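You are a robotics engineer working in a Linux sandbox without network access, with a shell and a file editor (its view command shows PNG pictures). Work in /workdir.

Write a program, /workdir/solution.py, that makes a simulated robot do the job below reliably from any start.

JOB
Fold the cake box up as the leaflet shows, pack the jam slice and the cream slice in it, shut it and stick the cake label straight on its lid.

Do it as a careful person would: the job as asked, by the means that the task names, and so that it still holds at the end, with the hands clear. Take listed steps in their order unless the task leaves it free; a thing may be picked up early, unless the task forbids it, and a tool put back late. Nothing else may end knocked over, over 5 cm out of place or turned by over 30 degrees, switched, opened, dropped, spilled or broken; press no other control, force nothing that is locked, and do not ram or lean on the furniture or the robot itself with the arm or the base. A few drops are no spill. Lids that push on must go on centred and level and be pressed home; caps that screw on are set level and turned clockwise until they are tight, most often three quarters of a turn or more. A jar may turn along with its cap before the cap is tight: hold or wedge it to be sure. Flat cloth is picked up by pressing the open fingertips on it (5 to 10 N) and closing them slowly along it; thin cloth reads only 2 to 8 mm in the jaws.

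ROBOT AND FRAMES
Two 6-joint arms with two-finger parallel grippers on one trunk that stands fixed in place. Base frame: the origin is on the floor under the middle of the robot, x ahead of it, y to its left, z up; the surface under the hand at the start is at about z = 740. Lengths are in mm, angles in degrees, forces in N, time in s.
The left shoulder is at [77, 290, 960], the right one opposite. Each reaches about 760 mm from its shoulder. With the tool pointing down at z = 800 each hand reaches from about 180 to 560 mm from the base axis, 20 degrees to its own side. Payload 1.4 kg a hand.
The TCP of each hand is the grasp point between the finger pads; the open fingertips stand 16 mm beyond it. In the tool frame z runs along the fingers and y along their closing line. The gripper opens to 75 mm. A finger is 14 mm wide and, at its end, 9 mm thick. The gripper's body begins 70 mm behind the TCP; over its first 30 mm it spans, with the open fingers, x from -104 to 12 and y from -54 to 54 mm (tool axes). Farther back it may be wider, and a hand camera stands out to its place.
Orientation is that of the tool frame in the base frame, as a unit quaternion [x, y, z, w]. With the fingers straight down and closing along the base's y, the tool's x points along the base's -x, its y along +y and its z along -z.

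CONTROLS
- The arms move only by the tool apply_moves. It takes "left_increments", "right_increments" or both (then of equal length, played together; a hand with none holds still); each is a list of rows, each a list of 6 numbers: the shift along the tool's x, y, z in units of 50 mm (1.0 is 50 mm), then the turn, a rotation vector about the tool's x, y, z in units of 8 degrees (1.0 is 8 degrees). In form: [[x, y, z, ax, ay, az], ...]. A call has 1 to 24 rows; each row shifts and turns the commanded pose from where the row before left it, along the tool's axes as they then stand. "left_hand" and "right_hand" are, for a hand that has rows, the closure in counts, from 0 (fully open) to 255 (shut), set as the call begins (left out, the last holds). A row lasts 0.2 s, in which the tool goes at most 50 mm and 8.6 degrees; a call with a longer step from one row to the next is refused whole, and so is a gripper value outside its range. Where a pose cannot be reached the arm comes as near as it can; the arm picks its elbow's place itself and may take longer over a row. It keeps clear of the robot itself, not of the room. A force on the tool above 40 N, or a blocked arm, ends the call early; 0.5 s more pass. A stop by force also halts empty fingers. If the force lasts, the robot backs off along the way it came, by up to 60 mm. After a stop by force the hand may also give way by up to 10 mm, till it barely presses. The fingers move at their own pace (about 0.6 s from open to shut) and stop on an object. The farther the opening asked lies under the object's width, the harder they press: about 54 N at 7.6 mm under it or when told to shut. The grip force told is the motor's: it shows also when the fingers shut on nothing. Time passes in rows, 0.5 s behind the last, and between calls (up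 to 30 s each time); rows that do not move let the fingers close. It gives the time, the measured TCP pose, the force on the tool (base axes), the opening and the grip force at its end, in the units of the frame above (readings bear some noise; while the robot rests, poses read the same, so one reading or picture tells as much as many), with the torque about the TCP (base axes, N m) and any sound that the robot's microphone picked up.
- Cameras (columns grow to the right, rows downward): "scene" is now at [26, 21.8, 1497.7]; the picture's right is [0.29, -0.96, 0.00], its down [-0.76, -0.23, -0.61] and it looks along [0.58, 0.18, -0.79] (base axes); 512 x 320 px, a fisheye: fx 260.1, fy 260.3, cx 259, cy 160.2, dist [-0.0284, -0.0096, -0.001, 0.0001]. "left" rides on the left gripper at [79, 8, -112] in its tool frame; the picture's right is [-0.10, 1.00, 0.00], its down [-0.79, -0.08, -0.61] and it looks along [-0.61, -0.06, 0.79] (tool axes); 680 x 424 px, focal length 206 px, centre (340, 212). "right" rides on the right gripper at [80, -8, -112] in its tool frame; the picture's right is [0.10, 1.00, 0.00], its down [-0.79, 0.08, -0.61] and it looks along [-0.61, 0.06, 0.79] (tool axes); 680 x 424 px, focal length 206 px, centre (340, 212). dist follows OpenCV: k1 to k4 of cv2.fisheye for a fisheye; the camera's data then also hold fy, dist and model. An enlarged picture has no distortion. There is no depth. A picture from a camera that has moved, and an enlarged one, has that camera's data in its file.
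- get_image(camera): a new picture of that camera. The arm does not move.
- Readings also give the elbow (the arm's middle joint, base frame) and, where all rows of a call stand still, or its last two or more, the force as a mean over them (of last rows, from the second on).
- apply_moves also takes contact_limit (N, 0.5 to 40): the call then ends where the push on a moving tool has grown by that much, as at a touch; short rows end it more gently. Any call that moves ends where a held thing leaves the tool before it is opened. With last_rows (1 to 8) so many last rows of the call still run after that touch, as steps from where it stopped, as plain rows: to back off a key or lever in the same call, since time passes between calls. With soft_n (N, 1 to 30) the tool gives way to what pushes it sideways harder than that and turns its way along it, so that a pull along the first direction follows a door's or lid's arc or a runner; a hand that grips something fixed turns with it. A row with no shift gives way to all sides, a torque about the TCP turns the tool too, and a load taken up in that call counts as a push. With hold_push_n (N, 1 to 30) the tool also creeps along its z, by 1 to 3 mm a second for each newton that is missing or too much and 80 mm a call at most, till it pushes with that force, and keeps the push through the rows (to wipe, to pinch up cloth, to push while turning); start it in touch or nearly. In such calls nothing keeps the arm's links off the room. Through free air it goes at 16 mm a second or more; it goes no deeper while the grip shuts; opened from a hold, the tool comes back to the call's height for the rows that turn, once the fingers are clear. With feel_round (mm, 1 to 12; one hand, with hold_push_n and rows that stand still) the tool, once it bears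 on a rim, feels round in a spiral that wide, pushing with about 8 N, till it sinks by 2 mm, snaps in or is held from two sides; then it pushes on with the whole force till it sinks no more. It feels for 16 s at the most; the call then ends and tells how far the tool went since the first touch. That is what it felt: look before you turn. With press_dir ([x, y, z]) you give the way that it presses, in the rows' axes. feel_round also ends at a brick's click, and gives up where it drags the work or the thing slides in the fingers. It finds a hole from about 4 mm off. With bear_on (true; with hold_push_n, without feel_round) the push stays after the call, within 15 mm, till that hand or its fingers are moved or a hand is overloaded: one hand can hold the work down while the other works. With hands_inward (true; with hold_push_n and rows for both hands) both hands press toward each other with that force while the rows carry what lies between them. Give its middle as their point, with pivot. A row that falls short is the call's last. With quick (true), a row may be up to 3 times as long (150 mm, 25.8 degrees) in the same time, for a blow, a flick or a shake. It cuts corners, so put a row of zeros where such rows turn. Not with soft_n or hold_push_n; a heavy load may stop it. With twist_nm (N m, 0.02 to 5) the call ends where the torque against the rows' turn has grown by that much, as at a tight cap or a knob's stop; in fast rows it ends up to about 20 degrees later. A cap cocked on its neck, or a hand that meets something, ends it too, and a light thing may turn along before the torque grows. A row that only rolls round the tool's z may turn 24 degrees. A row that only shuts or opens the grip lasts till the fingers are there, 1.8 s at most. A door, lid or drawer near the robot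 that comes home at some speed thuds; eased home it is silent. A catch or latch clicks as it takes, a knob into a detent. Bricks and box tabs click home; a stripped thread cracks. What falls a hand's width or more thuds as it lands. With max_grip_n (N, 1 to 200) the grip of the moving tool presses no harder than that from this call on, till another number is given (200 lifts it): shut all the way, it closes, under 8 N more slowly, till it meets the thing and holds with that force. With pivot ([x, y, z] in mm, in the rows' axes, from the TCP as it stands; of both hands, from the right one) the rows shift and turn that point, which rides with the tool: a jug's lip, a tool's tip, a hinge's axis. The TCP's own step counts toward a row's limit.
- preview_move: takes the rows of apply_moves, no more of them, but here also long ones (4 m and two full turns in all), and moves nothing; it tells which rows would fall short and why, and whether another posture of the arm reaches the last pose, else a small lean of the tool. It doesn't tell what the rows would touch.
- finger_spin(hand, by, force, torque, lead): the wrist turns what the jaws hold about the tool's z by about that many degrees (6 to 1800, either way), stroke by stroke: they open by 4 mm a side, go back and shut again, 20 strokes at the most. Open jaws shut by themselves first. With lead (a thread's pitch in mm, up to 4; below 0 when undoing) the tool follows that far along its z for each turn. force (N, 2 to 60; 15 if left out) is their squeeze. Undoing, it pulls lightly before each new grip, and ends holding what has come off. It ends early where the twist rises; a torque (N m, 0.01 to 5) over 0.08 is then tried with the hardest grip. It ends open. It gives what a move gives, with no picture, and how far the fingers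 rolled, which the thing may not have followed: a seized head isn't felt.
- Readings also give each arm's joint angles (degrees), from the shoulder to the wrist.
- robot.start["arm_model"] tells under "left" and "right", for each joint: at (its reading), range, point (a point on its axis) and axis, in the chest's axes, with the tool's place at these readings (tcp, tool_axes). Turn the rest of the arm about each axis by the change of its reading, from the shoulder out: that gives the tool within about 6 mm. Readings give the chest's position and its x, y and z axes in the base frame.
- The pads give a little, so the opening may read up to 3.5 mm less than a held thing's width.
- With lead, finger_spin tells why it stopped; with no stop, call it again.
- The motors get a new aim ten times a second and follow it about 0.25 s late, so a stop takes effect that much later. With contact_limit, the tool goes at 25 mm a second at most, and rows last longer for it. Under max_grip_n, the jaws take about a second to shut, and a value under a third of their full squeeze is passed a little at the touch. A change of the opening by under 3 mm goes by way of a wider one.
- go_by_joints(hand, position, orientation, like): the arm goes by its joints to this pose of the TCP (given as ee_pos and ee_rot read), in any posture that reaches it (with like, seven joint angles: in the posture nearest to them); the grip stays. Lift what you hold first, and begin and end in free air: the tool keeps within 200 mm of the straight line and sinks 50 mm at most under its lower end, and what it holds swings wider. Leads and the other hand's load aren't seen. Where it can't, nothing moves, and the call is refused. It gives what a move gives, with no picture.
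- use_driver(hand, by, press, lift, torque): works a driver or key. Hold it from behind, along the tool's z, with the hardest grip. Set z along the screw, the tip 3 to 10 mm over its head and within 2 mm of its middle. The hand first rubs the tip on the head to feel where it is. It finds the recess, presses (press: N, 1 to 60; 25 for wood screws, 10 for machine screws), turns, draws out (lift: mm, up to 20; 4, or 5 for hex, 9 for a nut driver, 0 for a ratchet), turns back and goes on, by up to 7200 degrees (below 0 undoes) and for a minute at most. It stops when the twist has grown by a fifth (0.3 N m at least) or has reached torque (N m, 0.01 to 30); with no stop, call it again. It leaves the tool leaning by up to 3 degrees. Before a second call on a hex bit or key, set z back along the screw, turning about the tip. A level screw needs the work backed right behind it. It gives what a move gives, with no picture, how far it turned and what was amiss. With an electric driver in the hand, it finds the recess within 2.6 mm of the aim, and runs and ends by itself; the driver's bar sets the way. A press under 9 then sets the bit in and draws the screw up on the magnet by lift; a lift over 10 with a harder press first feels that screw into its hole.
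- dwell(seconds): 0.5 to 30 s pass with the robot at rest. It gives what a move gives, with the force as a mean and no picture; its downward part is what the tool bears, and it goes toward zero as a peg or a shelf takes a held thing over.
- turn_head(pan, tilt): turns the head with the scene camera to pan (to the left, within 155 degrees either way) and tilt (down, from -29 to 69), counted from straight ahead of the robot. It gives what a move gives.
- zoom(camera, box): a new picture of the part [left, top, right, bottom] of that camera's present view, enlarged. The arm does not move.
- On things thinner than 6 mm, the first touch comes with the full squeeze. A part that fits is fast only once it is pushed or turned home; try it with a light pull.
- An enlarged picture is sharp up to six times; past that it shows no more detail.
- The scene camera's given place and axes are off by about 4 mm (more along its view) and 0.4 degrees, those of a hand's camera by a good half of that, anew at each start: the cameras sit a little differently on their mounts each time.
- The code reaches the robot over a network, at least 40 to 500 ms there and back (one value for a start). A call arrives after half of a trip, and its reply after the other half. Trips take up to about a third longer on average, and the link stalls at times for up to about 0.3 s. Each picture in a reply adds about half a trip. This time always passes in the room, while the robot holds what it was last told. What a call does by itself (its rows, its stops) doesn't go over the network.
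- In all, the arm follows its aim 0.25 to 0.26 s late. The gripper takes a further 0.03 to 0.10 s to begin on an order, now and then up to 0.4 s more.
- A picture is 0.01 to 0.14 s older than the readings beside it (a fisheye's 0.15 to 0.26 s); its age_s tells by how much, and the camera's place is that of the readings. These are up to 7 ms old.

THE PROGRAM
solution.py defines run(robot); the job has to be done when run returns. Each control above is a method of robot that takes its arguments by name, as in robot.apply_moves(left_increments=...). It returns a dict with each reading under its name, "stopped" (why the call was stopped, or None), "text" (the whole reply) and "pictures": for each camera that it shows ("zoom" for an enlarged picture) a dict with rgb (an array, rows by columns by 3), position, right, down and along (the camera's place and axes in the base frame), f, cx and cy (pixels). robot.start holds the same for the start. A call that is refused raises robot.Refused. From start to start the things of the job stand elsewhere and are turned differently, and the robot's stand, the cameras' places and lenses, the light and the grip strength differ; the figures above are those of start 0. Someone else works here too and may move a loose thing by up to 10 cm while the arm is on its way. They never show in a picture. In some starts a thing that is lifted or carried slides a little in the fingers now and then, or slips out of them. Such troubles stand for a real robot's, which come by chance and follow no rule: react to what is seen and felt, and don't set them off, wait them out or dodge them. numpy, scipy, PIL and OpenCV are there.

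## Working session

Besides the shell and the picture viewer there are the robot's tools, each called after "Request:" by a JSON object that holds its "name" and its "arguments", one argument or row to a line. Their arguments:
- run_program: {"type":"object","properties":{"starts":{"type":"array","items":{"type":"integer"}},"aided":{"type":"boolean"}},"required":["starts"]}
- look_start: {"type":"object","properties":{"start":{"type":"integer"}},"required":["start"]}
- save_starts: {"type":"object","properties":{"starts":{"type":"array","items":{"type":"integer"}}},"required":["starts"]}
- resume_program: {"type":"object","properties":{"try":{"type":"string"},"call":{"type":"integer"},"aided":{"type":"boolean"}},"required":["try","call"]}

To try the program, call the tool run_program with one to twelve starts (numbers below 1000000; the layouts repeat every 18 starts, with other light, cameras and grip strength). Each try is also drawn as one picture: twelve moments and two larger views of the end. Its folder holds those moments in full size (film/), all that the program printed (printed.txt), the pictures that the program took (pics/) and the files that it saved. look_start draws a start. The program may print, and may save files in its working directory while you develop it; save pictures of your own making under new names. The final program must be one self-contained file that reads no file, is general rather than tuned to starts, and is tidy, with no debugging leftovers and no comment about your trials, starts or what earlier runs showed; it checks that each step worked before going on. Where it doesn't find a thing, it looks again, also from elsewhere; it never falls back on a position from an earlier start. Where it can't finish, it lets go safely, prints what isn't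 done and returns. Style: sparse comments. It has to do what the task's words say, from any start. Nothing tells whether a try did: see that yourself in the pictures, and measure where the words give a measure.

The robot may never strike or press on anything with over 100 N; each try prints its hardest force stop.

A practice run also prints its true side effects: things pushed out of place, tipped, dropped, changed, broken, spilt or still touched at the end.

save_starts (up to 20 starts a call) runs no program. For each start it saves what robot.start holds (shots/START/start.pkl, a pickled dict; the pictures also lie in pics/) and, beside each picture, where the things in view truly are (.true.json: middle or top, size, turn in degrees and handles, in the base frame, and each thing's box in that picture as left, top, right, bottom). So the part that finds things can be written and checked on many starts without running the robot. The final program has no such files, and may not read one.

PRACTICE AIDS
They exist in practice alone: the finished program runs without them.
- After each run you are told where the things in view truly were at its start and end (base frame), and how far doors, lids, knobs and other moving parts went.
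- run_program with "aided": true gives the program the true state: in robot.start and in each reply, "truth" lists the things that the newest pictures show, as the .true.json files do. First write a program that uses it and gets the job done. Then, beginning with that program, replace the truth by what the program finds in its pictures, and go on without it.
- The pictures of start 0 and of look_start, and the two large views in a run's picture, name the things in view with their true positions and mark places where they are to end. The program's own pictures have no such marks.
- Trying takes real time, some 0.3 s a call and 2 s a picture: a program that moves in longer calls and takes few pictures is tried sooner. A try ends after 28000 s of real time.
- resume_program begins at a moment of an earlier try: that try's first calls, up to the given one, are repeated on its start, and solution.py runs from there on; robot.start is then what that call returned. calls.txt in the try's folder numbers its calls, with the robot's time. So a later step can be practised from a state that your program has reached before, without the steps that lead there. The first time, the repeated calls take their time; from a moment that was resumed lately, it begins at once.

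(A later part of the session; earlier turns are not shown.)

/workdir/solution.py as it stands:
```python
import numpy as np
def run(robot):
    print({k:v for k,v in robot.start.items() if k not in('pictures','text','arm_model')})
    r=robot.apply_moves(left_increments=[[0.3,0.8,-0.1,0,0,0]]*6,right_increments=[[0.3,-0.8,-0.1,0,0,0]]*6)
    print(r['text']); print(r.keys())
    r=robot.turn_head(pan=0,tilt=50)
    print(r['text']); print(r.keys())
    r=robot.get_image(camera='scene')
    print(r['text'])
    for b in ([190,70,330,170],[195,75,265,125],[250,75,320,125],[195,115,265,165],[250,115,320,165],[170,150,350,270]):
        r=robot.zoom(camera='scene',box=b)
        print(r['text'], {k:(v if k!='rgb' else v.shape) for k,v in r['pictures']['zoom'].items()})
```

```bash
cd /workdir; ls runs/003_start4 runs/003_start4/*/; cat runs/003_start4/calls.txt; head -80 runs/003_start4/printed.txt | cut -c1-600
```

```text
runs/003_start4:
calls.txt
film
film.png
pics
printed.txt
solution.py

runs/003_start4/film/:
00_0s.png
01_0s.png
02_0s.png
03_3s.png
04_3s.png
05_3s.png
06_3s.png
07_3s.png
08_3s.png
09_5s.png
10_5s.png
11_5s.png

runs/003_start4/pics/:
000_left.json
000_left.png
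000_right.json
000_right.png
000_scene.json
000_scene.png
003_scene.json
003_scene.png
004_zoom.json
004_zoom.png
005_zoom.json
005_zoom.png
006_zoom.json
006_zoom.png
007_zoom.json
007_zoom.png
008_zoom.json
008_zoom.png
009_zoom.json
009_zoom.png
1 2.0 s apply_moves
2 3.2 s turn_head
3 3.4 s get_image
4 3.6 s zoom
5 3.8 s zoom
6 4.0 s zoom
7 4.1 s zoom
8 4.3 s zoom
9 4.5 s zoom
{'stopped': None, 'clock': 0.0, 'left_ee_pos': [355.2, 224.6, 978.5], 'left_ee_rot': [0.0, 1.0, -0.003, -0.001], 'left_force': [0.0, 0.3, -0.2], 'left_moment': [-0.02, 0.03, -0.06], 'left_finger_gap': 75.1, 'left_gripper_force': 0.0, 'left_joint angles': [12.3, 16.5, 0.0, 86.0, 77.5, 89.7, 12.4], 'left_elbow': [153.1, 281.8, 1216.1], 'right_ee_pos': [317.5, -101.7, 982.0], 'right_ee_rot': [-0.001, 1.0, 0.005, 0.001], 'right_force': [0.3, -0.5, -0.2], 'right_moment': [0.02, -0.01, 0.0], 'right_finger_gap': 75.1, 'right_gripper_force': 0.1, 'right_joint angles': [33.1, 19.4, 0.0, 81.3, 78.9, 89.
clock: 2.0
left_ee_pos: [266.8, 467.4, 1004.0]
left_ee_rot: [-0.002, 1.0, 0.004, 0.0]
left_force: [-2.5, -1.8, -2.4]
left_moment: [0.1, 0.01, 0.06]
left_finger_gap: 75.1
left_gripper_force: 0.0
left_joint angles: [-33.5, 6.4, 0.0, 92.4, 81.0, 90.4, -33.4]
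left_elbow: [100.8, 327.4, 1222.6]
right_ee_pos: [229.5, -341.6, 1007.3]
right_ee_rot: [-0.001, 1.0, -0.001, 0.001]
right_force: [-0.7, 0.3, -2.5]
right_moment: [-0.07, 0.0, -0.08]
right_finger_gap: 75.1
right_gripper_force: 0.1
right_joint angles: [-10.9, -11.7, 0.0, 108.8, 82.8, 90.1, -11.0]
right_elbow: [26.0, -293.4, 1217.4]
left joints allow a turn about the tool's z of: [80.0, -160.0]
right joints allow a turn about the tool's z of: [140.0, -110.0]
chest position: [-0.0, 0.1, 960.0]
chest axes: [[1.0, 0.0, 0.0], [0.0, 1.0, 0.0], [0.0, 0.0, 1.0]]
head pan, tilt: [7.4, 36.2]
dict_keys(['stopped', 'text', 'clock', 'left_ee_pos', 'left_ee_rot', 'left_force', 'left_moment', 'left_finger_gap', 'left_gripper_force', 'left_joint angles', 'left_elbow', 'right_ee_pos', 'right_ee_rot', 'right_force', 'right_moment', 'right_finger_gap', 'right_gripper_force', 'right_joint angles', 'right_elbow', "left joints allow a turn about the tool's z of", "right joints allow a turn about the tool's z of", 'chest position', 'chest axes', 'head pan, tilt', 'truth', 'pictures'])
clock: 3.2
left_ee_pos: [266.8, 467.4, 1004.2]
left_ee_rot: [-0.002, 1.0, 0.004, 0.0]
left_force: [-1.6, -1.5, -1.7]
left_moment: [0.07, 0.02, 0.01]
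left_finger_gap: 75.1
left_gripper_force: 0.0
left_joint angles: [-33.5, 6.4, 0.0, 92.4, 81.0, 90.4, -33.4]
left_elbow: [100.8, 327.4, 1222.6]
right_ee_pos: [229.3, -341.6, 1007.5]
right_ee_rot: [0.0, 1.0, -0.001, 0.001]
right_force: [1.3, 1.2, -0.2]
right_moment: [-0.06, -0.05, -0.02]
right_finger_gap: 75.1
right_gripper_force: 0.0
right_joint angles: [-10.9, -11.8, 0.0, 108.8, 82.8, 90.1, -11.0]
right_elbow: [26.1, -291.8, 1218.7]
chest position: [-0.0, 0.1, 960.0]
chest axes: [[1.0, 0.0, 0.0], [0.0, 1.0, 0.0], [0.0, 0.0, 1.0]]
head pan, tilt: [-0.1, 49.9]
dict_keys(['stopped', 'text', 'clock', 'left_ee_pos', 'left_ee_rot', 'left_force', 'left_moment', 'left_finger_gap', 'left_gripper_force', 'left_joint angles', 'left_elbow', 'right_ee_pos', 'right_ee_rot', 'right_force', 'right_moment', 'right_finger_gap', 'right_gripper_force', 'right_joint angles', 'right_elbow', 'chest position', 'chest axes', 'head pan, tilt', 'truth', 'pictures'])
taken
3.40 times; it has an f, cx and cy of its own {'position': array([ 3.1900e+01, -1.0000e-01,  1.5013e+03]), 'right': array([-0.0012, -1.    ,  0.    ]), 'down': array([-0.7652,  0.0009, -0.6438]), 'along': array([ 6.438e-01, -7.000e-04, -7.652e-01]), 'f': 883.8, 'cx': 251.9, 'cy': 403.7, 'age_s': 0.24, 'rgb': (512, 512, 3)}
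6.88 times; it has an f, cx and cy of its own {'position': array([ 3.1900e+01, -1.0000e-01,  1.5013e+03]), 'right': array([-0.0012, -1.    ,  0.    ]), 'down': array([-0.7652,  0.0009, -0.6438]), 'along': array([ 6.438e-01, -7.000e-04, -7.652e-01]), 'f': 1788.5, 'cx': 469.0, 'cy': 689.6, 'age_s': 0.239, 'rgb': (512, 512, 3)}
6.90 times; it has an f, cx and cy of its own {'position': array([ 3.1900e+01, -1.0000e-01,  1.5013e+03]), 'right': array([-0.0012, -1.    ,  0.    ]), 'down': array([-0.7652,  0.0009, -0.6438]), 'along': array([ 6.438e-01, -7.000e-04, -7.652e-01]), 'f': 1795.0, 'cx': 64.3, 'cy': 690.7, 'age_s': 0.229, 'rgb': (512, 512, 3)}
7.08 times; it has an f, cx and cy of its own {'position': array([ 3.1900e+01, -1.0000e-01,  1.5013e+03]), 'right': array([-0.0012, -1.    ,  0.    ]), 'down': array([-0.7652,  0.0009, -0.6438]), 'along': array([ 6.438e-01, -7.000e-04, -7.652e-01]), 'f': 1842.0, 'cx': 468.7, 'cy': 403.9, 'age_s': 0.241, 'rgb': (512, 512, 3)}
7.11 times; it has an f, cx and cy of its own {'position': array([ 3.1900e+01, -1.0000e-01,  1.5013e+03]), 'right': array([-0.0012, -1.    ,  0.    ]), 'down': array([-0.7652,  0.0009, -0.6438]), 'along': array([ 6.438e-01, -7.000e-04, -7.652e-01]), 'f': 1849.0, 'cx': 64.3, 'cy': 404.0, 'age_s': 0.241, 'rgb': (512, 512, 3)}
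2.53 times; it has an f, cx and cy of its own {'position': array([ 3.1900e+01, -1.0000e-01,  1.5013e+03]), 'right': array([-0.0012, -1.    ,  0.    ]), 'down': array([-0.7652,  0.0009, -0.6438]), 'along': array([ 6.438e-01, -7.000e-04, -7.652e-01]), 'f': 657.1, 'cx': 252.6, 'cy': 113.2, 'age_s': 0.24, 'rgb': (512, 512, 3)}
```

View /workdir/runs/003_start4/film.png

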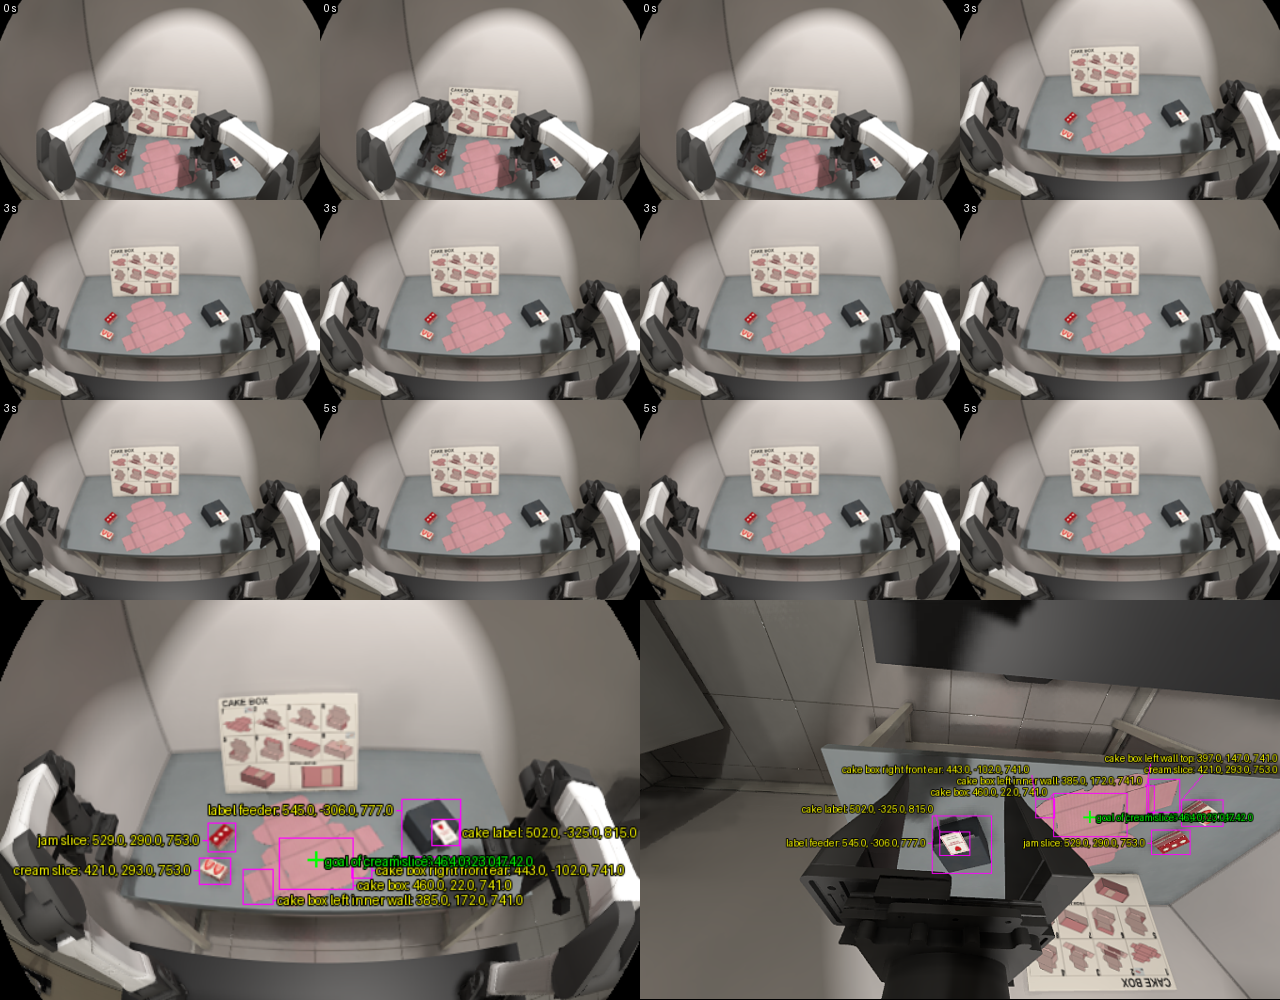

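```bash
cd /workdir; python3 -c "
import cv2,numpy as np
ims=[cv2.imread(f'runs/003_start4/pics/00{i}_zoom.png') for i in range(4,10)]
print([i.shape for i in ims])
cv2.imwrite('pics/z.png',np.vstack([np.hstack(ims[:3]),np.hstack(ims[3:])]))
"
```

```text
[(512, 512, 3), (512, 512, 3), (512, 512, 3), (512, 512, 3), (512, 512, 3), (512, 512, 3)]
```

View /workdir/pics/z.png

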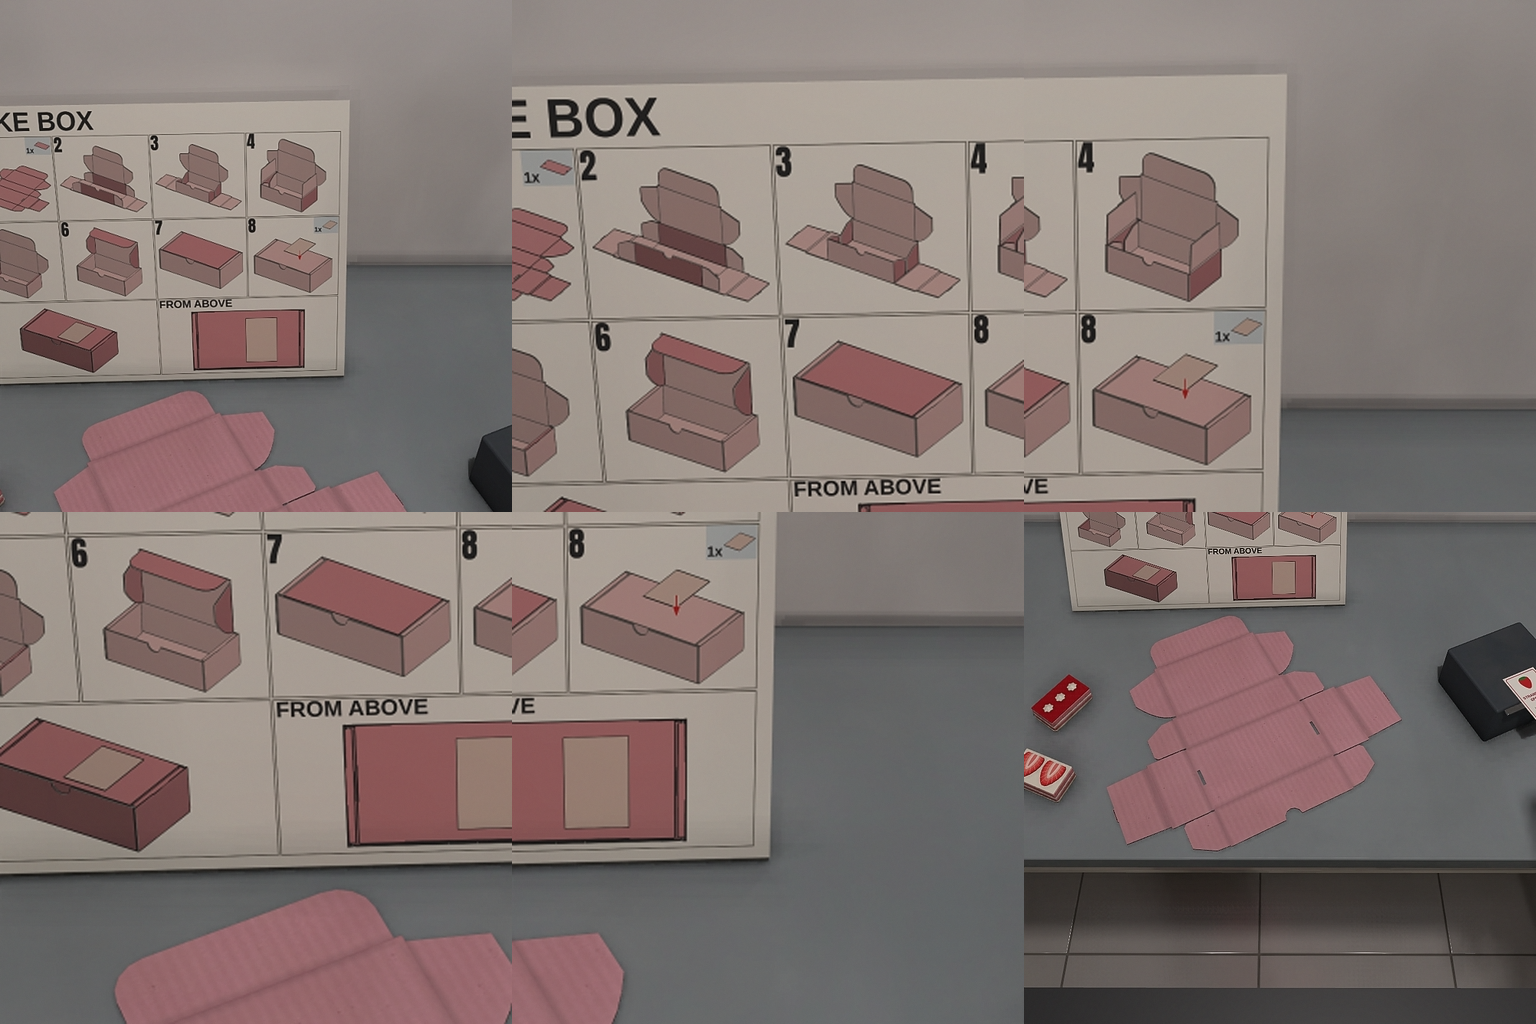

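```bash
cd /workdir; pip list 2>/dev/null | head -40; which gcc g++ cc; mkdir -p dev; cat > dev/lib0.py <<'E'
import numpy as np, cv2, time
from scipy.spatial.transform import Rotation as Rot
np.set_printoptions(precision=1, suppress=True, linewidth=200)
def unit(v):
    v=np.asarray(v,float); return v/np.linalg.norm(v)
def rot(axis,deg): return Rot.from_rotvec(unit(axis)*np.radians(deg)).as_matrix()
X,Y,Z=np.eye(3)
DOWN=np.diag([-1.,1,-1])
def frame(z,x):
    z=unit(z); x=unit(np.asarray(x,float)-z*np.dot(x,z)); return np.column_stack([x,np.cross(z,x),z])
class Bot:
    def __init__(s,robot,cmd=None):
        s.r=robot; s.last=robot.start
        s.cmd={h:s.pose(h) for h in('left','right')}
    def pose(s,h):
        return np.array(s.last[h+'_ee_pos']),Rot.from_quat(s.last[h+'_ee_rot']).as_matrix()
    def move(s,left=None,right=None,step=35,turn=7,hold=0,**kw):
        T={h:t for h,t in(('left',left),('right',right)) if t is not None}
        n=1
        for h,(p,R) in T.items():
            p0,R0=s.cmd[h]
            n=max(n,int(np.ceil(np.linalg.norm(p-p0)/step)),int(np.ceil(np.degrees(Rot.from_matrix(R0.T@R).magnitude())/turn)))
        rows={}
        for h,(p,R) in T.items():
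            p0,R0=s.cmd[h]; p=np.array(p,float); w=Rot.from_matrix(R0.T@R).as_rotvec()/n; rr=[]
            for i in range(n):
                Ri=R0@Rot.from_rotvec(w*i).as_matrix()
                rr.append([*(Ri.T@(p-p0)/n/50),*(np.degrees(w)/8)])
            rows[h]=[[float(x) for x in r] for r in rr]+[[0.]*6]*hold; s.cmd[h]=(p,R)
        for i in range(0,n+hold,24):
            s.last=s.r.apply_moves(**{h+'_increments':r[i:i+24] for h,r in rows.items()},**kw)
            if s.last['stopped']: print('STOP',s.last['stopped']); break
        return s.last
    def show(s,tag=''):
        for h in s.cmd:
            p,R=s.pose(h); pc,Rc=s.cmd[h]
            print(tag,h,'p',p,'err',p-pc,np.degrees(Rot.from_matrix(R@Rc.T).as_rotvec()),'F',s.last[h+'_force'],'q',s.last[h+'_joint angles'],'gap',s.last[h+'_finger_gap'])
def proj(c,P):
    d=np.asarray(P,float)-c['position']; x,y,z=d@c['right'],d@c['down'],d@c['along']
    if c.get('model')=='fisheye':
        r=np.hypot(x,y)+1e-9; t=np.arctan2(r,z); k=c['dist']; td=t*(1+k[0]*t**2+k[1]*t**4+k[2]*t**6+k[3]*t**8)
        return np.stack([c['cx']+c['f']*td*x/r,c['cy']+c['fy']*td*y/r],-1)
    return np.stack([c['cx']+c['f']*x/z,c['cy']+c['f']*y/z],-1)
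def zoom_at(robot,cam,c,P,half):
    u,v=proj(c,P); H,W=c['rgb'].shape[:2]
    u=np.clip(u,half,W-half); v=np.clip(v,half,H-half)
    return robot.zoom(camera=cam,box=[int(u-half),int(v-half),int(u+half),int(v+half)])
E
cat > dev/e1.py <<'E'
import json
def run(robot):
    b=Bot(robot)
    b.move(left=(np.array([250,450,980.]),DOWN),right=(np.array([230,-480,980.]),DOWN)); b.show()
    for i in range(3):
        b.move(left=b.cmd['left'],right=b.cmd['right'],hold=2); b.show()
    robot.turn_head(pan=0,tilt=60)
    r=robot.get_image(camera='scene'); c=r['pictures']['scene']
    T={t['name']:t for t in r['truth']} if isinstance(r['truth'],list) else {t['name']:t for t in r['truth']['things']}
    for t in T.values(): print(t)
    C=np.array(T['cake box']['centre'])
    r=zoom_at(robot,'scene',c,C+[50,0,0],80)
    for dx,dy in((-20,90),(-20,-90),(140,0)):
        r=zoom_at(robot,'scene',c,C+[dx,dy,0],42)
    r=zoom_at(robot,'scene',c,T['cake label']['centre'],42)
    r=zoom_at(robot,'scene',c,C+[380,80,100],42)
    r=zoom_at(robot,'scene',c,C+[380,-80,100],42)
    # hands look at each other
    b.move(left=(np.array([380,60,950.]),frame([0.3,-1,-0.6],[0,0,1])@rot(Z,0)),right=(np.array([400,-50,900.]),DOWN),right_hand=100); b.show()
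    r=robot.get_image(camera='left'); c=r['pictures']['left']
    zoom_at(robot,'left',c,b.pose('right')[0]+[0,0,30],90)
    r=robot.get_image(camera='right')
    r=robot.get_image(camera='scene'); c=r['pictures']['scene']
    zoom_at(robot,'scene',c,b.pose('right')[0]+[0,50,30],60)
E
cat > mk.sh <<'E'
#!/bin/bash
cd /workdir; cat "$@" > solution.py; python3 -m py_compile solution.py
E
chmod +x mk.sh; ./mk.sh dev/lib0.py dev/e1.py
```

```text
which: no gcc in (/usr/local/sbin:/usr/local/bin:/usr/sbin:/usr/bin:/sbin:/bin)
which: no g++ in (/usr/local/sbin:/usr/local/bin:/usr/sbin:/usr/bin:/sbin:/bin)
which: no cc in (/usr/local/sbin:/usr/local/bin:/usr/sbin:/usr/bin:/sbin:/bin)
```

Request:
{"name": "run_program", "arguments": {
  "starts": [8],
  "aided": true
}}

```text
start 8: the program ran to its end; ended at 15 s after 19 calls; force stops 0; side effects: none; picture: runs/004_start8/film.png
truly, at the start (base frame, mm): cake box middle [346.0, -60.0, 741.0], turned -92.0 degrees; jam slice middle [418.0, 227.0, 753.0], turned 145.0 degrees; cake box inside top [350.0, -60.0, 742.0], turned -92.0 degrees; cream slice middle [318.0, 160.0, 755.0], turned 158.0 degrees; cake label middle [471.0, -385.0, 815.0], turned -67.0 degrees; cake box right outer wall middle [341.0, -172.0, 741.0], turned to -0.0 degrees (shut 90.0, open 0.0); cake box right wall top middle [340.0, -200.0, 741.0], turned to -0.0 degrees (shut 90.0, open 0.0); cake box right back ear middle [412.0, -165.0, 741.0], turned to 0.0 degrees (shut 90.0, open 0.0); cake box right inner wall middle [339.0, -227.0, 741.0], turned to -0.0 degrees (shut 90.0, open 0.0); cake box right front ear middle [272.0, -160.0, 741.0], turned to -0.0 degrees (shut 90.0, open 0.0); cake box back wall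 middle [418.0, -62.0, 741.0], turned to -0.0 degrees (shut 90.0, open 0.0); cake box right lid wing middle [486.0, -161.0, 741.0], turned to 0.0 degrees (shut 90.0, open 0.0); cake box front wall middle [274.0, -57.0, 741.0], turned to -0.0 degrees (shut 90.0, open 0.0); cake box lid middle [488.0, -65.0, 741.0], turned to -0.0 degrees (shut 90.0, open 0.0); cake box left front ear middle [279.0, 46.0, 741.0], turned to -0.0 degrees (shut 90.0, open 0.0); cake box left wall top middle [351.0, 81.0, 741.0], turned to -0.0 degrees (shut 90.0, open 0.0)
truly, at the end (base frame, mm): cake box middle [346.0, -60.0, 741.0], turned -92.0 degrees; jam slice middle [418.0, 227.0, 753.0], turned 145.0 degrees; cake box inside top [350.0, -60.0, 742.0], turned -92.0 degrees; cream slice middle [318.0, 160.0, 755.0], turned 158.0 degrees; cake label middle [471.0, -385.0, 815.0], turned -67.0 degrees; cake box back wall middle [418.0, -62.0, 741.0], turned to -0.0 degrees (shut 90.0, open 0.0); cake box right back ear middle [412.0, -165.0, 741.0], turned to 0.0 degrees (shut 90.0, open 0.0); cake box lid middle [488.0, -65.0, 741.0], turned to -0.0 degrees (shut 90.0, open 0.0); cake box right outer wall middle [341.0, -172.0, 741.0], turned to -0.0 degrees (shut 90.0, open 0.0); cake box left back ear middle [420.0, 41.0, 741.0], turned to 0.0 degrees (shut 90.0, open 0.0); cake box front wall middle [274.0, -57.0, 741.0], turned to -0.0 degrees (shut 90.0, open 0.0); cake box right lid wing middle [486.0, -161.0, 741.0], turned to 0.0 degrees (shut 90.0, open 0.0); cake box left outer wall middle [350.0, 52.0, 741.0], turned to -0.0 degrees (shut 90.0, open 0.0); cake box right wall top middle [340.0, -200.0, 741.0], turned to -0.0 degrees (shut 90.0, open 0.0); cake box left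 lid wing middle [493.0, 31.0, 741.0], turned to 0.0 degrees (shut 90.0, open 0.0); cake box left inner wall middle [352.0, 108.0, 741.0], turned to -0.0 degrees (shut 90.0, open 0.0)
truly, parts that move: cake box right outer wall turns from 90 (shut) to 0 (open) degrees: -0 at the start, -0 to -0 on the way, -0 at the end; cake box right wall top turns from 90 (shut) to 0 (open) degrees: -0 at the start, -0 to -0 on the way, -0 at the end; cake box right back ear turns from 90 (shut) to 0 (open) degrees: 0 at the start, 0 to 0 on the way, 0 at the end; cake box right inner wall turns from 90 (shut) to 0 (open) degrees: -0 at the start, -0 to -0 on the way, -0 at the end; cake box right front ear turns from 90 (shut) to 0 (open) degrees: -0 at the start, -0 to -0 on the way, -0 at the end; cake box back wall turns from 90 (shut) to 0 (open) degrees: -0 at the start, -0 to -0 on the way, -0 at the end; cake box right lid wing turns from 90 (shut) to 0 (open) degrees: 0 at the start, 0 to 0 on the way, 0 at the end; cake box front wall turns from 90 (shut) to 0 (open) degrees: -0 at the start, -0 to -0 on the way, -0 at the end
e': [346.0, -60.0, 741.0], 'size': [171.0, 92.0, 2.0], 'yaw': -92.0, 'tilt': 0, 'foot_top_z': [740.0, 742.0]}
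{'name': 'jam slice', 'centre': [418.0, 227.0, 753.0], 'size': [70.0, 42.0, 27.0], 'yaw': 145.0, 'tilt': 0, 'foot_top_z': [740.0, 767.0]}
{'name': 'cake box inside', 'top': [350.0, -60.0, 742.0], 'size': [132.0, 66.0], 'yaw': -92.0}
{'name': 'cream slice', 'centre': [318.0, 160.0, 755.0], 'size': [70.0, 42.0, 27.0], 'yaw': 158.0, 'tilt': 2, 'foot_top_z': [740.0, 769.0]}
{'name': 'cake label', 'centre': [471.0, -385.0, 815.0], 'size': [48.0, 70.0, 0.0], 'yaw': -67.0, 'tilt': 0, 'foot_top_z': [815.0, 816.0]}
{'name': 'cake box right inner wall', 'centre': [339.0, -227.0, 741.0], 'handles': [[339.0, -245.0, 741.0]], 'moves': 'turns', 'axis': [-1.0, 0.04, 0.0], 'pivot': [340.0, -202.0, 741.0], 'now': -0.0, 'shut_open': [90.0, 0.0]}
{'name': 'label feeder', 'centre': [516.0, -366.0, 777.0], 'size': [120.0, 118.0, 75.0], 'yaw': -67.0, 'tilt': 0, 'foot_top_z': [740.0, 815.0]}
{'name': 'cake box right wall top', 'centre': [340.0, -200.0, 741.0], 'moves': 'turns', 'axis': [-1.0, 0.04, 0.0], 'pivot': [340.0, -197.0, 741.0], 'now': -0.0, 'shut_open': [90.0, 0.0]}
{'name': 'cake box right front ear', 'centre': [272.0, -160.0, 741.0], 'handles': [[275.0, -174.0, 741.0]], 'moves': 'turns', 'axis': [-1.0, 0.04, 0.0], 'pivot': [270.0, -140.0, 741.0], 'now': -0.0, 'shut_open': [90.0, 0.0]}
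{'name': 'cake box right outer wall', 'centre': [341.0, -172.0, 741.0], 'moves': 'turns', 'axis': [-1.0, 0.04, 0.0], 'pivot': [342.0, -145.0, 741.0], 'now': -0.0, 'shut_open': [90.0, 0.0]}
{'name': 'cake box left inner wall', 'centre': [352.0, 108.0, 741.0], 'handles': [[353.0, 126.0, 741.0]], 'moves': 'turns', 'axis': [1.0, -0.04, 0.0], 'pivot': [351.0, 83.0, 741.0], 'now': -0.0, 'shut_open': [90.0, 0.0]}
{'name': 'cake box right back ear', 'centre': [412.0, -165.0, 741.0], 'handles': [[408.0, -179.0, 741.0]], 'moves': 'turns', 'axis': [-1.0, 0.04, 0.0], 'pivot': [415.0, -146.0, 741.0], 'now': 0.0, 'shut_open': [90.0, 0.0]}
{'name': 'cake box left wall top', 'centre': [351.0, 81.0, 741.0], 'moves': 'turns', 'axis': [1.0, -0.04, 0.0], 'pivot': [351.0, 78.0, 741.0], 'now': -0.0, 'shut_open': [90.0, 0.0]}
 left p [369.7  96.5 950.4] err [-10.3  36.5   0.4] [ 5.  -3.5 -8.5] F [1.4, 0.4, 0.2] q [8.7, 6.5, 0.0, 133.6, 13.2, 38.6, 117.3] gap 75.1
 right p [389.4 -72.9 905.2] err [-10.6 -22.9   5.2] [0.5 0.  0.3] F [-8.0, -5.3, -2.5] q [31.2, 38.6, 0.0, 69.8, 71.3, 89.6, 30.9] gap 46.0
```

```bash
cd /workdir; cat > mont.py <<'E'
import sys,cv2,numpy as np
# mont.py out cols width files...
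out,cols,w=sys.argv[1],int(sys.argv[2]),int(sys.argv[3])
ims=[]
for f in sys.argv[4:]:
    i=cv2.imread(f); i=cv2.resize(i,(w,int(i.shape[0]*w/i.shape[1])),interpolation=cv2.INTER_AREA)
    cv2.putText(i,f.split('/')[-1][:-4],(3,14),0,0.5,(0,255,255),1); ims.append(i)
rows=[]
for k in range(0,len(ims),cols):
    r=ims[k:k+cols]; h=max(i.shape[0] for i in r); R=np.zeros((h,w*cols,3),np.uint8)
    for j,i in enumerate(r): R[:i.shape[0],j*w:(j+1)*w]=i
    rows.append(R)
cv2.imwrite('/workdir/pics/'+out+'.png',np.vstack(rows))
E
R=runs/004_start8; cut -c1-250 $R/printed.txt | grep -v "^{'name': 'cake box right"; ls $R/pics | grep png; python3 mont.py m 3 512 $R/pics/00[6-9]*.png $R/pics/01*.png
```

```text
 left p [239.8 429.  987.7] err [-10.2 -21.    7.7] [-0.7  2.1 -3.8] F [-1.7, -16.6, -1.5] q [-29.0, -1.5, 0.0, 104.7, 78.9, 90.6, -32.8] gap 75.1
 right p [ 231.  -480.1  981.4] err [ 1.  -0.1  1.4] [-0.6  0.2 -0.2] F [-2.9, 4.1, -2.6] q [-39.7, 1.6, 0.0, 102.7, 75.5, 90.5, -39.4] gap 75.1
 left p [239.6 428.8 987.8] err [-10.4 -21.2   7.8] [-0.7  2.1 -3.8] F [-1.6, -15.6, -1.0] q [-29.0, -1.5, 0.0, 104.7, 79.0, 90.6, -32.8] gap 75.1
 right p [ 231.4 -480.1  981.4] err [ 1.4 -0.1  1.4] [-0.6  0.1 -0.2] F [-1.6, 1.0, -1.5] q [-39.6, 1.6, 0.0, 102.7, 75.4, 90.5, -39.4] gap 75.1
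 left p [239.5 428.8 987.8] err [-10.5 -21.2   7.8] [-0.7  2.1 -3.8] F [-1.9, -14.9, -1.3] q [-29.0, -1.5, 0.0, 104.7, 79.0, 90.6, -32.8] gap 75.1
 right p [ 231.4 -480.1  981.5] err [ 1.4 -0.1  1.5] [-0.6  0.1 -0.2] F [-1.1, 1.9, -1.4] q [-39.6, 1.6, 0.0, 102.7, 75.4, 90.5, -39.4] gap 75.1
 left p [239.5 428.7 987.9] err [-10.5 -21.3   7.9] [-0.6  2.2 -3.8] F [-2.0, -14.6, -1.7] q [-29.0, -1.5, 0.0, 104.7, 79.0, 90.6, -32.8] gap 75.1
 right p [ 231.4 -480.1  981.5] err [ 1.4 -0.1  1.5] [-0.6  0.1 -0.2] F [-1.7, 0.4, -0.7] q [-39.6, 1.6, 0.0, 102.6, 75.4, 90.5, -39.4] gap 75.1
{'name': 'cake box', 'centre': [346.0, -60.0, 741.0], 'size': [171.0, 92.0, 2.0], 'yaw': -92.0, 'tilt': 0, 'foot_top_z': [740.0, 742.0]}
{'name': 'jam slice', 'centre': [418.0, 227.0, 753.0], 'size': [70.0, 42.0, 27.0], 'yaw': 145.0, 'tilt': 0, 'foot_top_z': [740.0, 767.0]}
{'name': 'cake box inside', 'top': [350.0, -60.0, 742.0], 'size': [132.0, 66.0], 'yaw': -92.0}
{'name': 'cream slice', 'centre': [318.0, 160.0, 755.0], 'size': [70.0, 42.0, 27.0], 'yaw': 158.0, 'tilt': 2, 'foot_top_z': [740.0, 769.0]}
{'name': 'cake label', 'centre': [471.0, -385.0, 815.0], 'size': [48.0, 70.0, 0.0], 'yaw': -67.0, 'tilt': 0, 'foot_top_z': [815.0, 816.0]}
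{'name': 'label feeder', 'centre': [516.0, -366.0, 777.0], 'size': [120.0, 118.0, 75.0], 'yaw': -67.0, 'tilt': 0, 'foot_top_z': [740.0, 815.0]}
{'name': 'cake box left inner wall', 'centre': [352.0, 108.0, 741.0], 'handles': [[353.0, 126.0, 741.0]], 'moves': 'turns', 'axis': [1.0, -0.04, 0.0], 'pivot': [351.0, 83.0, 741.0], 'now': -0.0, 'shut_open': [90.0, 0.0]}
{'name': 'cake box left wall top', 'centre': [351.0, 81.0, 741.0], 'moves': 'turns', 'axis': [1.0, -0.04, 0.0], 'pivot': [351.0, 78.0, 741.0], 'now': -0.0, 'shut_open': [90.0, 0.0]}
 left p [369.7  96.5 950.4] err [-10.3  36.5   0.4] [ 5.  -3.5 -8.5] F [1.4, 0.4, 0.2] q [8.7, 6.5, 0.0, 133.6, 13.2, 38.6, 117.3] gap 75.1
 right p [389.4 -72.9 905.2] err [-10.6 -22.9   5.2] [0.5 0.  0.3] F [-8.0, -5.3, -2.5] q [31.2, 38.6, 0.0, 69.8, 71.3, 89.6, 30.9] gap 46.0
000_left.png
000_right.png
000_scene.png
007_scene.png
008_zoom.png
009_zoom.png
010_zoom.png
011_zoom.png
012_zoom.png
013_zoom.png
014_zoom.png
017_left.png
018_zoom.png
019_right.png
020_scene.png
021_zoom.png
```

View /workdir/pics/m.png

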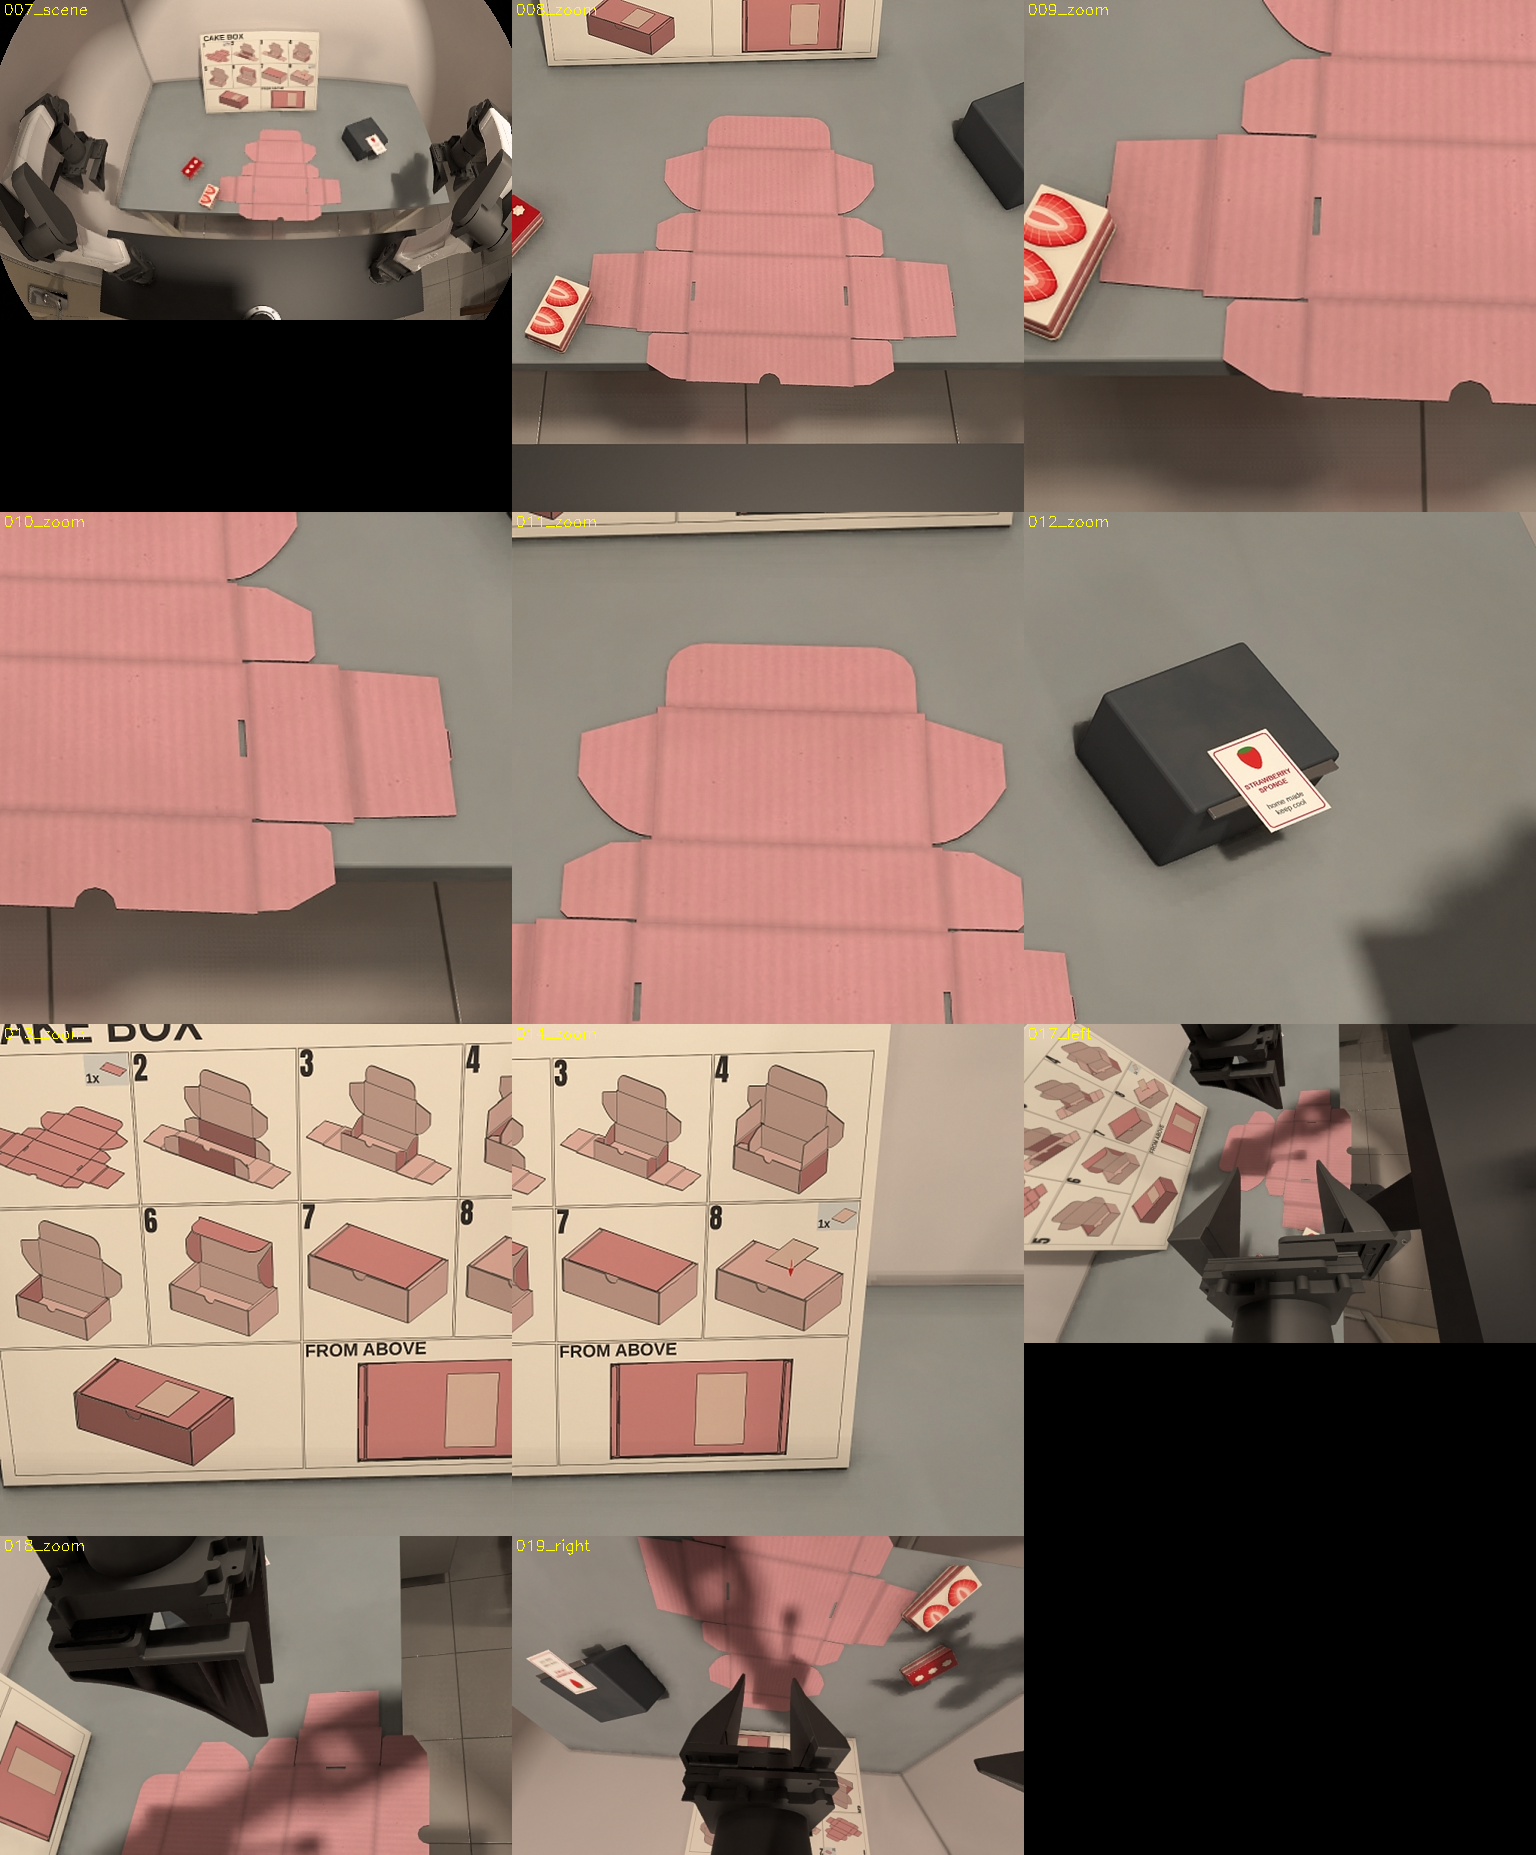

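```bash
cd /workdir; cat > dev/geo.py <<'E'
import json,numpy as np,collections
np.set_printoptions(precision=2,suppress=True)
A=collections.defaultdict(lambda:collections.defaultdict(list))
for i in range(18):
    T={}
    for c in ['scene','left','right']:
        for t in json.load(open(f'shots/{i}/pics/000_{c}.true.json'))['things']: T[t['name']]=t
    b=T['cake box']; y=b['yaw']; y=y-180 if y>0 else y
    a=np.radians(y); M=np.array([[np.cos(a),np.sin(a)],[-np.sin(a),np.cos(a)]]); C=np.array(b['centre'][:2])
    for n,t in T.items():
        if 'pivot' in t:
            s=np.array([-1,1]) if 'left' in n else np.ones(2); n=n.replace('left ','').replace('right ','')
            for k in('centre','pivot'): A[n][k].append(s*(M@(np.array(t[k][:2])-C)))
            if 'handles' in t: A[n]['h'].append(s*(M@(np.array(t['handles'][0][:2])-C)))
            A[n]['so'].append(t['shut_open'])
for n in A: print(n,len(A[n]['so']),{k:np.mean(v,0) for k,v in A[n].items()})
E
python3 dev/geo.py
cat > dev/rect.py <<'E'
import sys; sys.path.insert(0,'dev')
from lib0 import *
import json
def load(f):
    c=json.load(open(f+'.json')); c={k:(np.array(v) if isinstance(v,list) else v) for k,v in c.items()}; c['rgb']=cv2.imread(f+'.png')[...,::-1].copy(); return c
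if __name__=='__main__':
    S=4; us=np.arange(-10,210,1/S); vs=np.arange(250,-110,-1/S); U,V=np.meshgrid(us,vs)
    a=np.radians(-92.2); P=np.array([346,-60,741.5])+U[...,None]*[np.cos(a),np.sin(a),0]+V[...,None]*[-np.sin(a),np.cos(a),0]
    out=np.zeros(U.shape+(3,),np.uint8)
    for n in(8,11,10):
        c=load(f'runs/004_start8/pics/{n:03d}_zoom'); uv=proj(c,P).astype(np.float32)
        im=cv2.remap(c['rgb'],uv[...,0]-.5,uv[...,1]-.5,cv2.INTER_CUBIC); ok=(uv>2).all(-1)&(uv<509).all(-1); out[ok]=im[ok]
    out=out[...,::-1].copy()
    for u in range(0,210,20):
        for v in range(-100,250,20): cv2.drawMarker(out,((u+10)*S,(250-v)*S),(255,0,0),cv2.MARKER_CROSS,7)
        cv2.putText(out,str(u),((u+10)*S-10,12),0,.45,(0,255,255))
    for v in range(-100,250,20): cv2.putText(out,str(v),(0,(250-v)*S+4),0,.45,(0,255,255))
    cv2.imwrite('pics/rect.png',out)
E
python3 dev/rect.py
```

```text
cake box wall top 34 {'centre': array([123.73,   0.02]), 'pivot': array([121.68,   0.02]), 'so': array([90.,  0.])}
cake box inner wall 29 {'centre': array([144.81,  -0.07]), 'pivot': array([122.89,   0.01]), 'h': array([160.21,  -0.01]), 'so': array([90.,  0.])}
cake box outer wall 33 {'centre': array([91.6 , -0.01]), 'pivot': array([70.15, -0.02]), 'so': array([90.,  0.])}
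cake box back ear 27 {'centre': array([72.47, 49.5 ]), 'pivot': array([58.52, 51.18]), 'h': array([82.53, 46.87]), 'so': array([90.,  0.])}
cake box front ear 32 {'centre': array([ 96.69, -65.78]), 'pivot': array([ 78.18, -67.94]), 'h': array([110.1 , -62.27]), 'so': array([90.,  0.])}
cake box front wall 14 {'centre': array([ -0.07, -71.7 ]), 'pivot': array([ -0.1 , -45.96]), 'so': array([90.,  0.])}
cake box lid wing 10 {'centre': array([38.27, 57.6 ]), 'pivot': array([30.66, 56.88]), 'h': array([45.09, 61.22]), 'so': array([90.,  0.])}
cake box back wall 10 {'centre': array([-0.15, 43.36]), 'pivot': array([-0.09, 27.69]), 'so': array([90.,  0.])}
cake box tuck flap 2 {'centre': array([   0.1 , -210.42]), 'pivot': array([   0.01, -187.63]), 'h': array([  -0.37, -225.56]), 'so': array([90.,  0.])}
cake box lid 4 {'centre': array([-0.08,  0.03]), 'pivot': array([-0.32, -0.18]), 'so': array([90.,  0.])}
```

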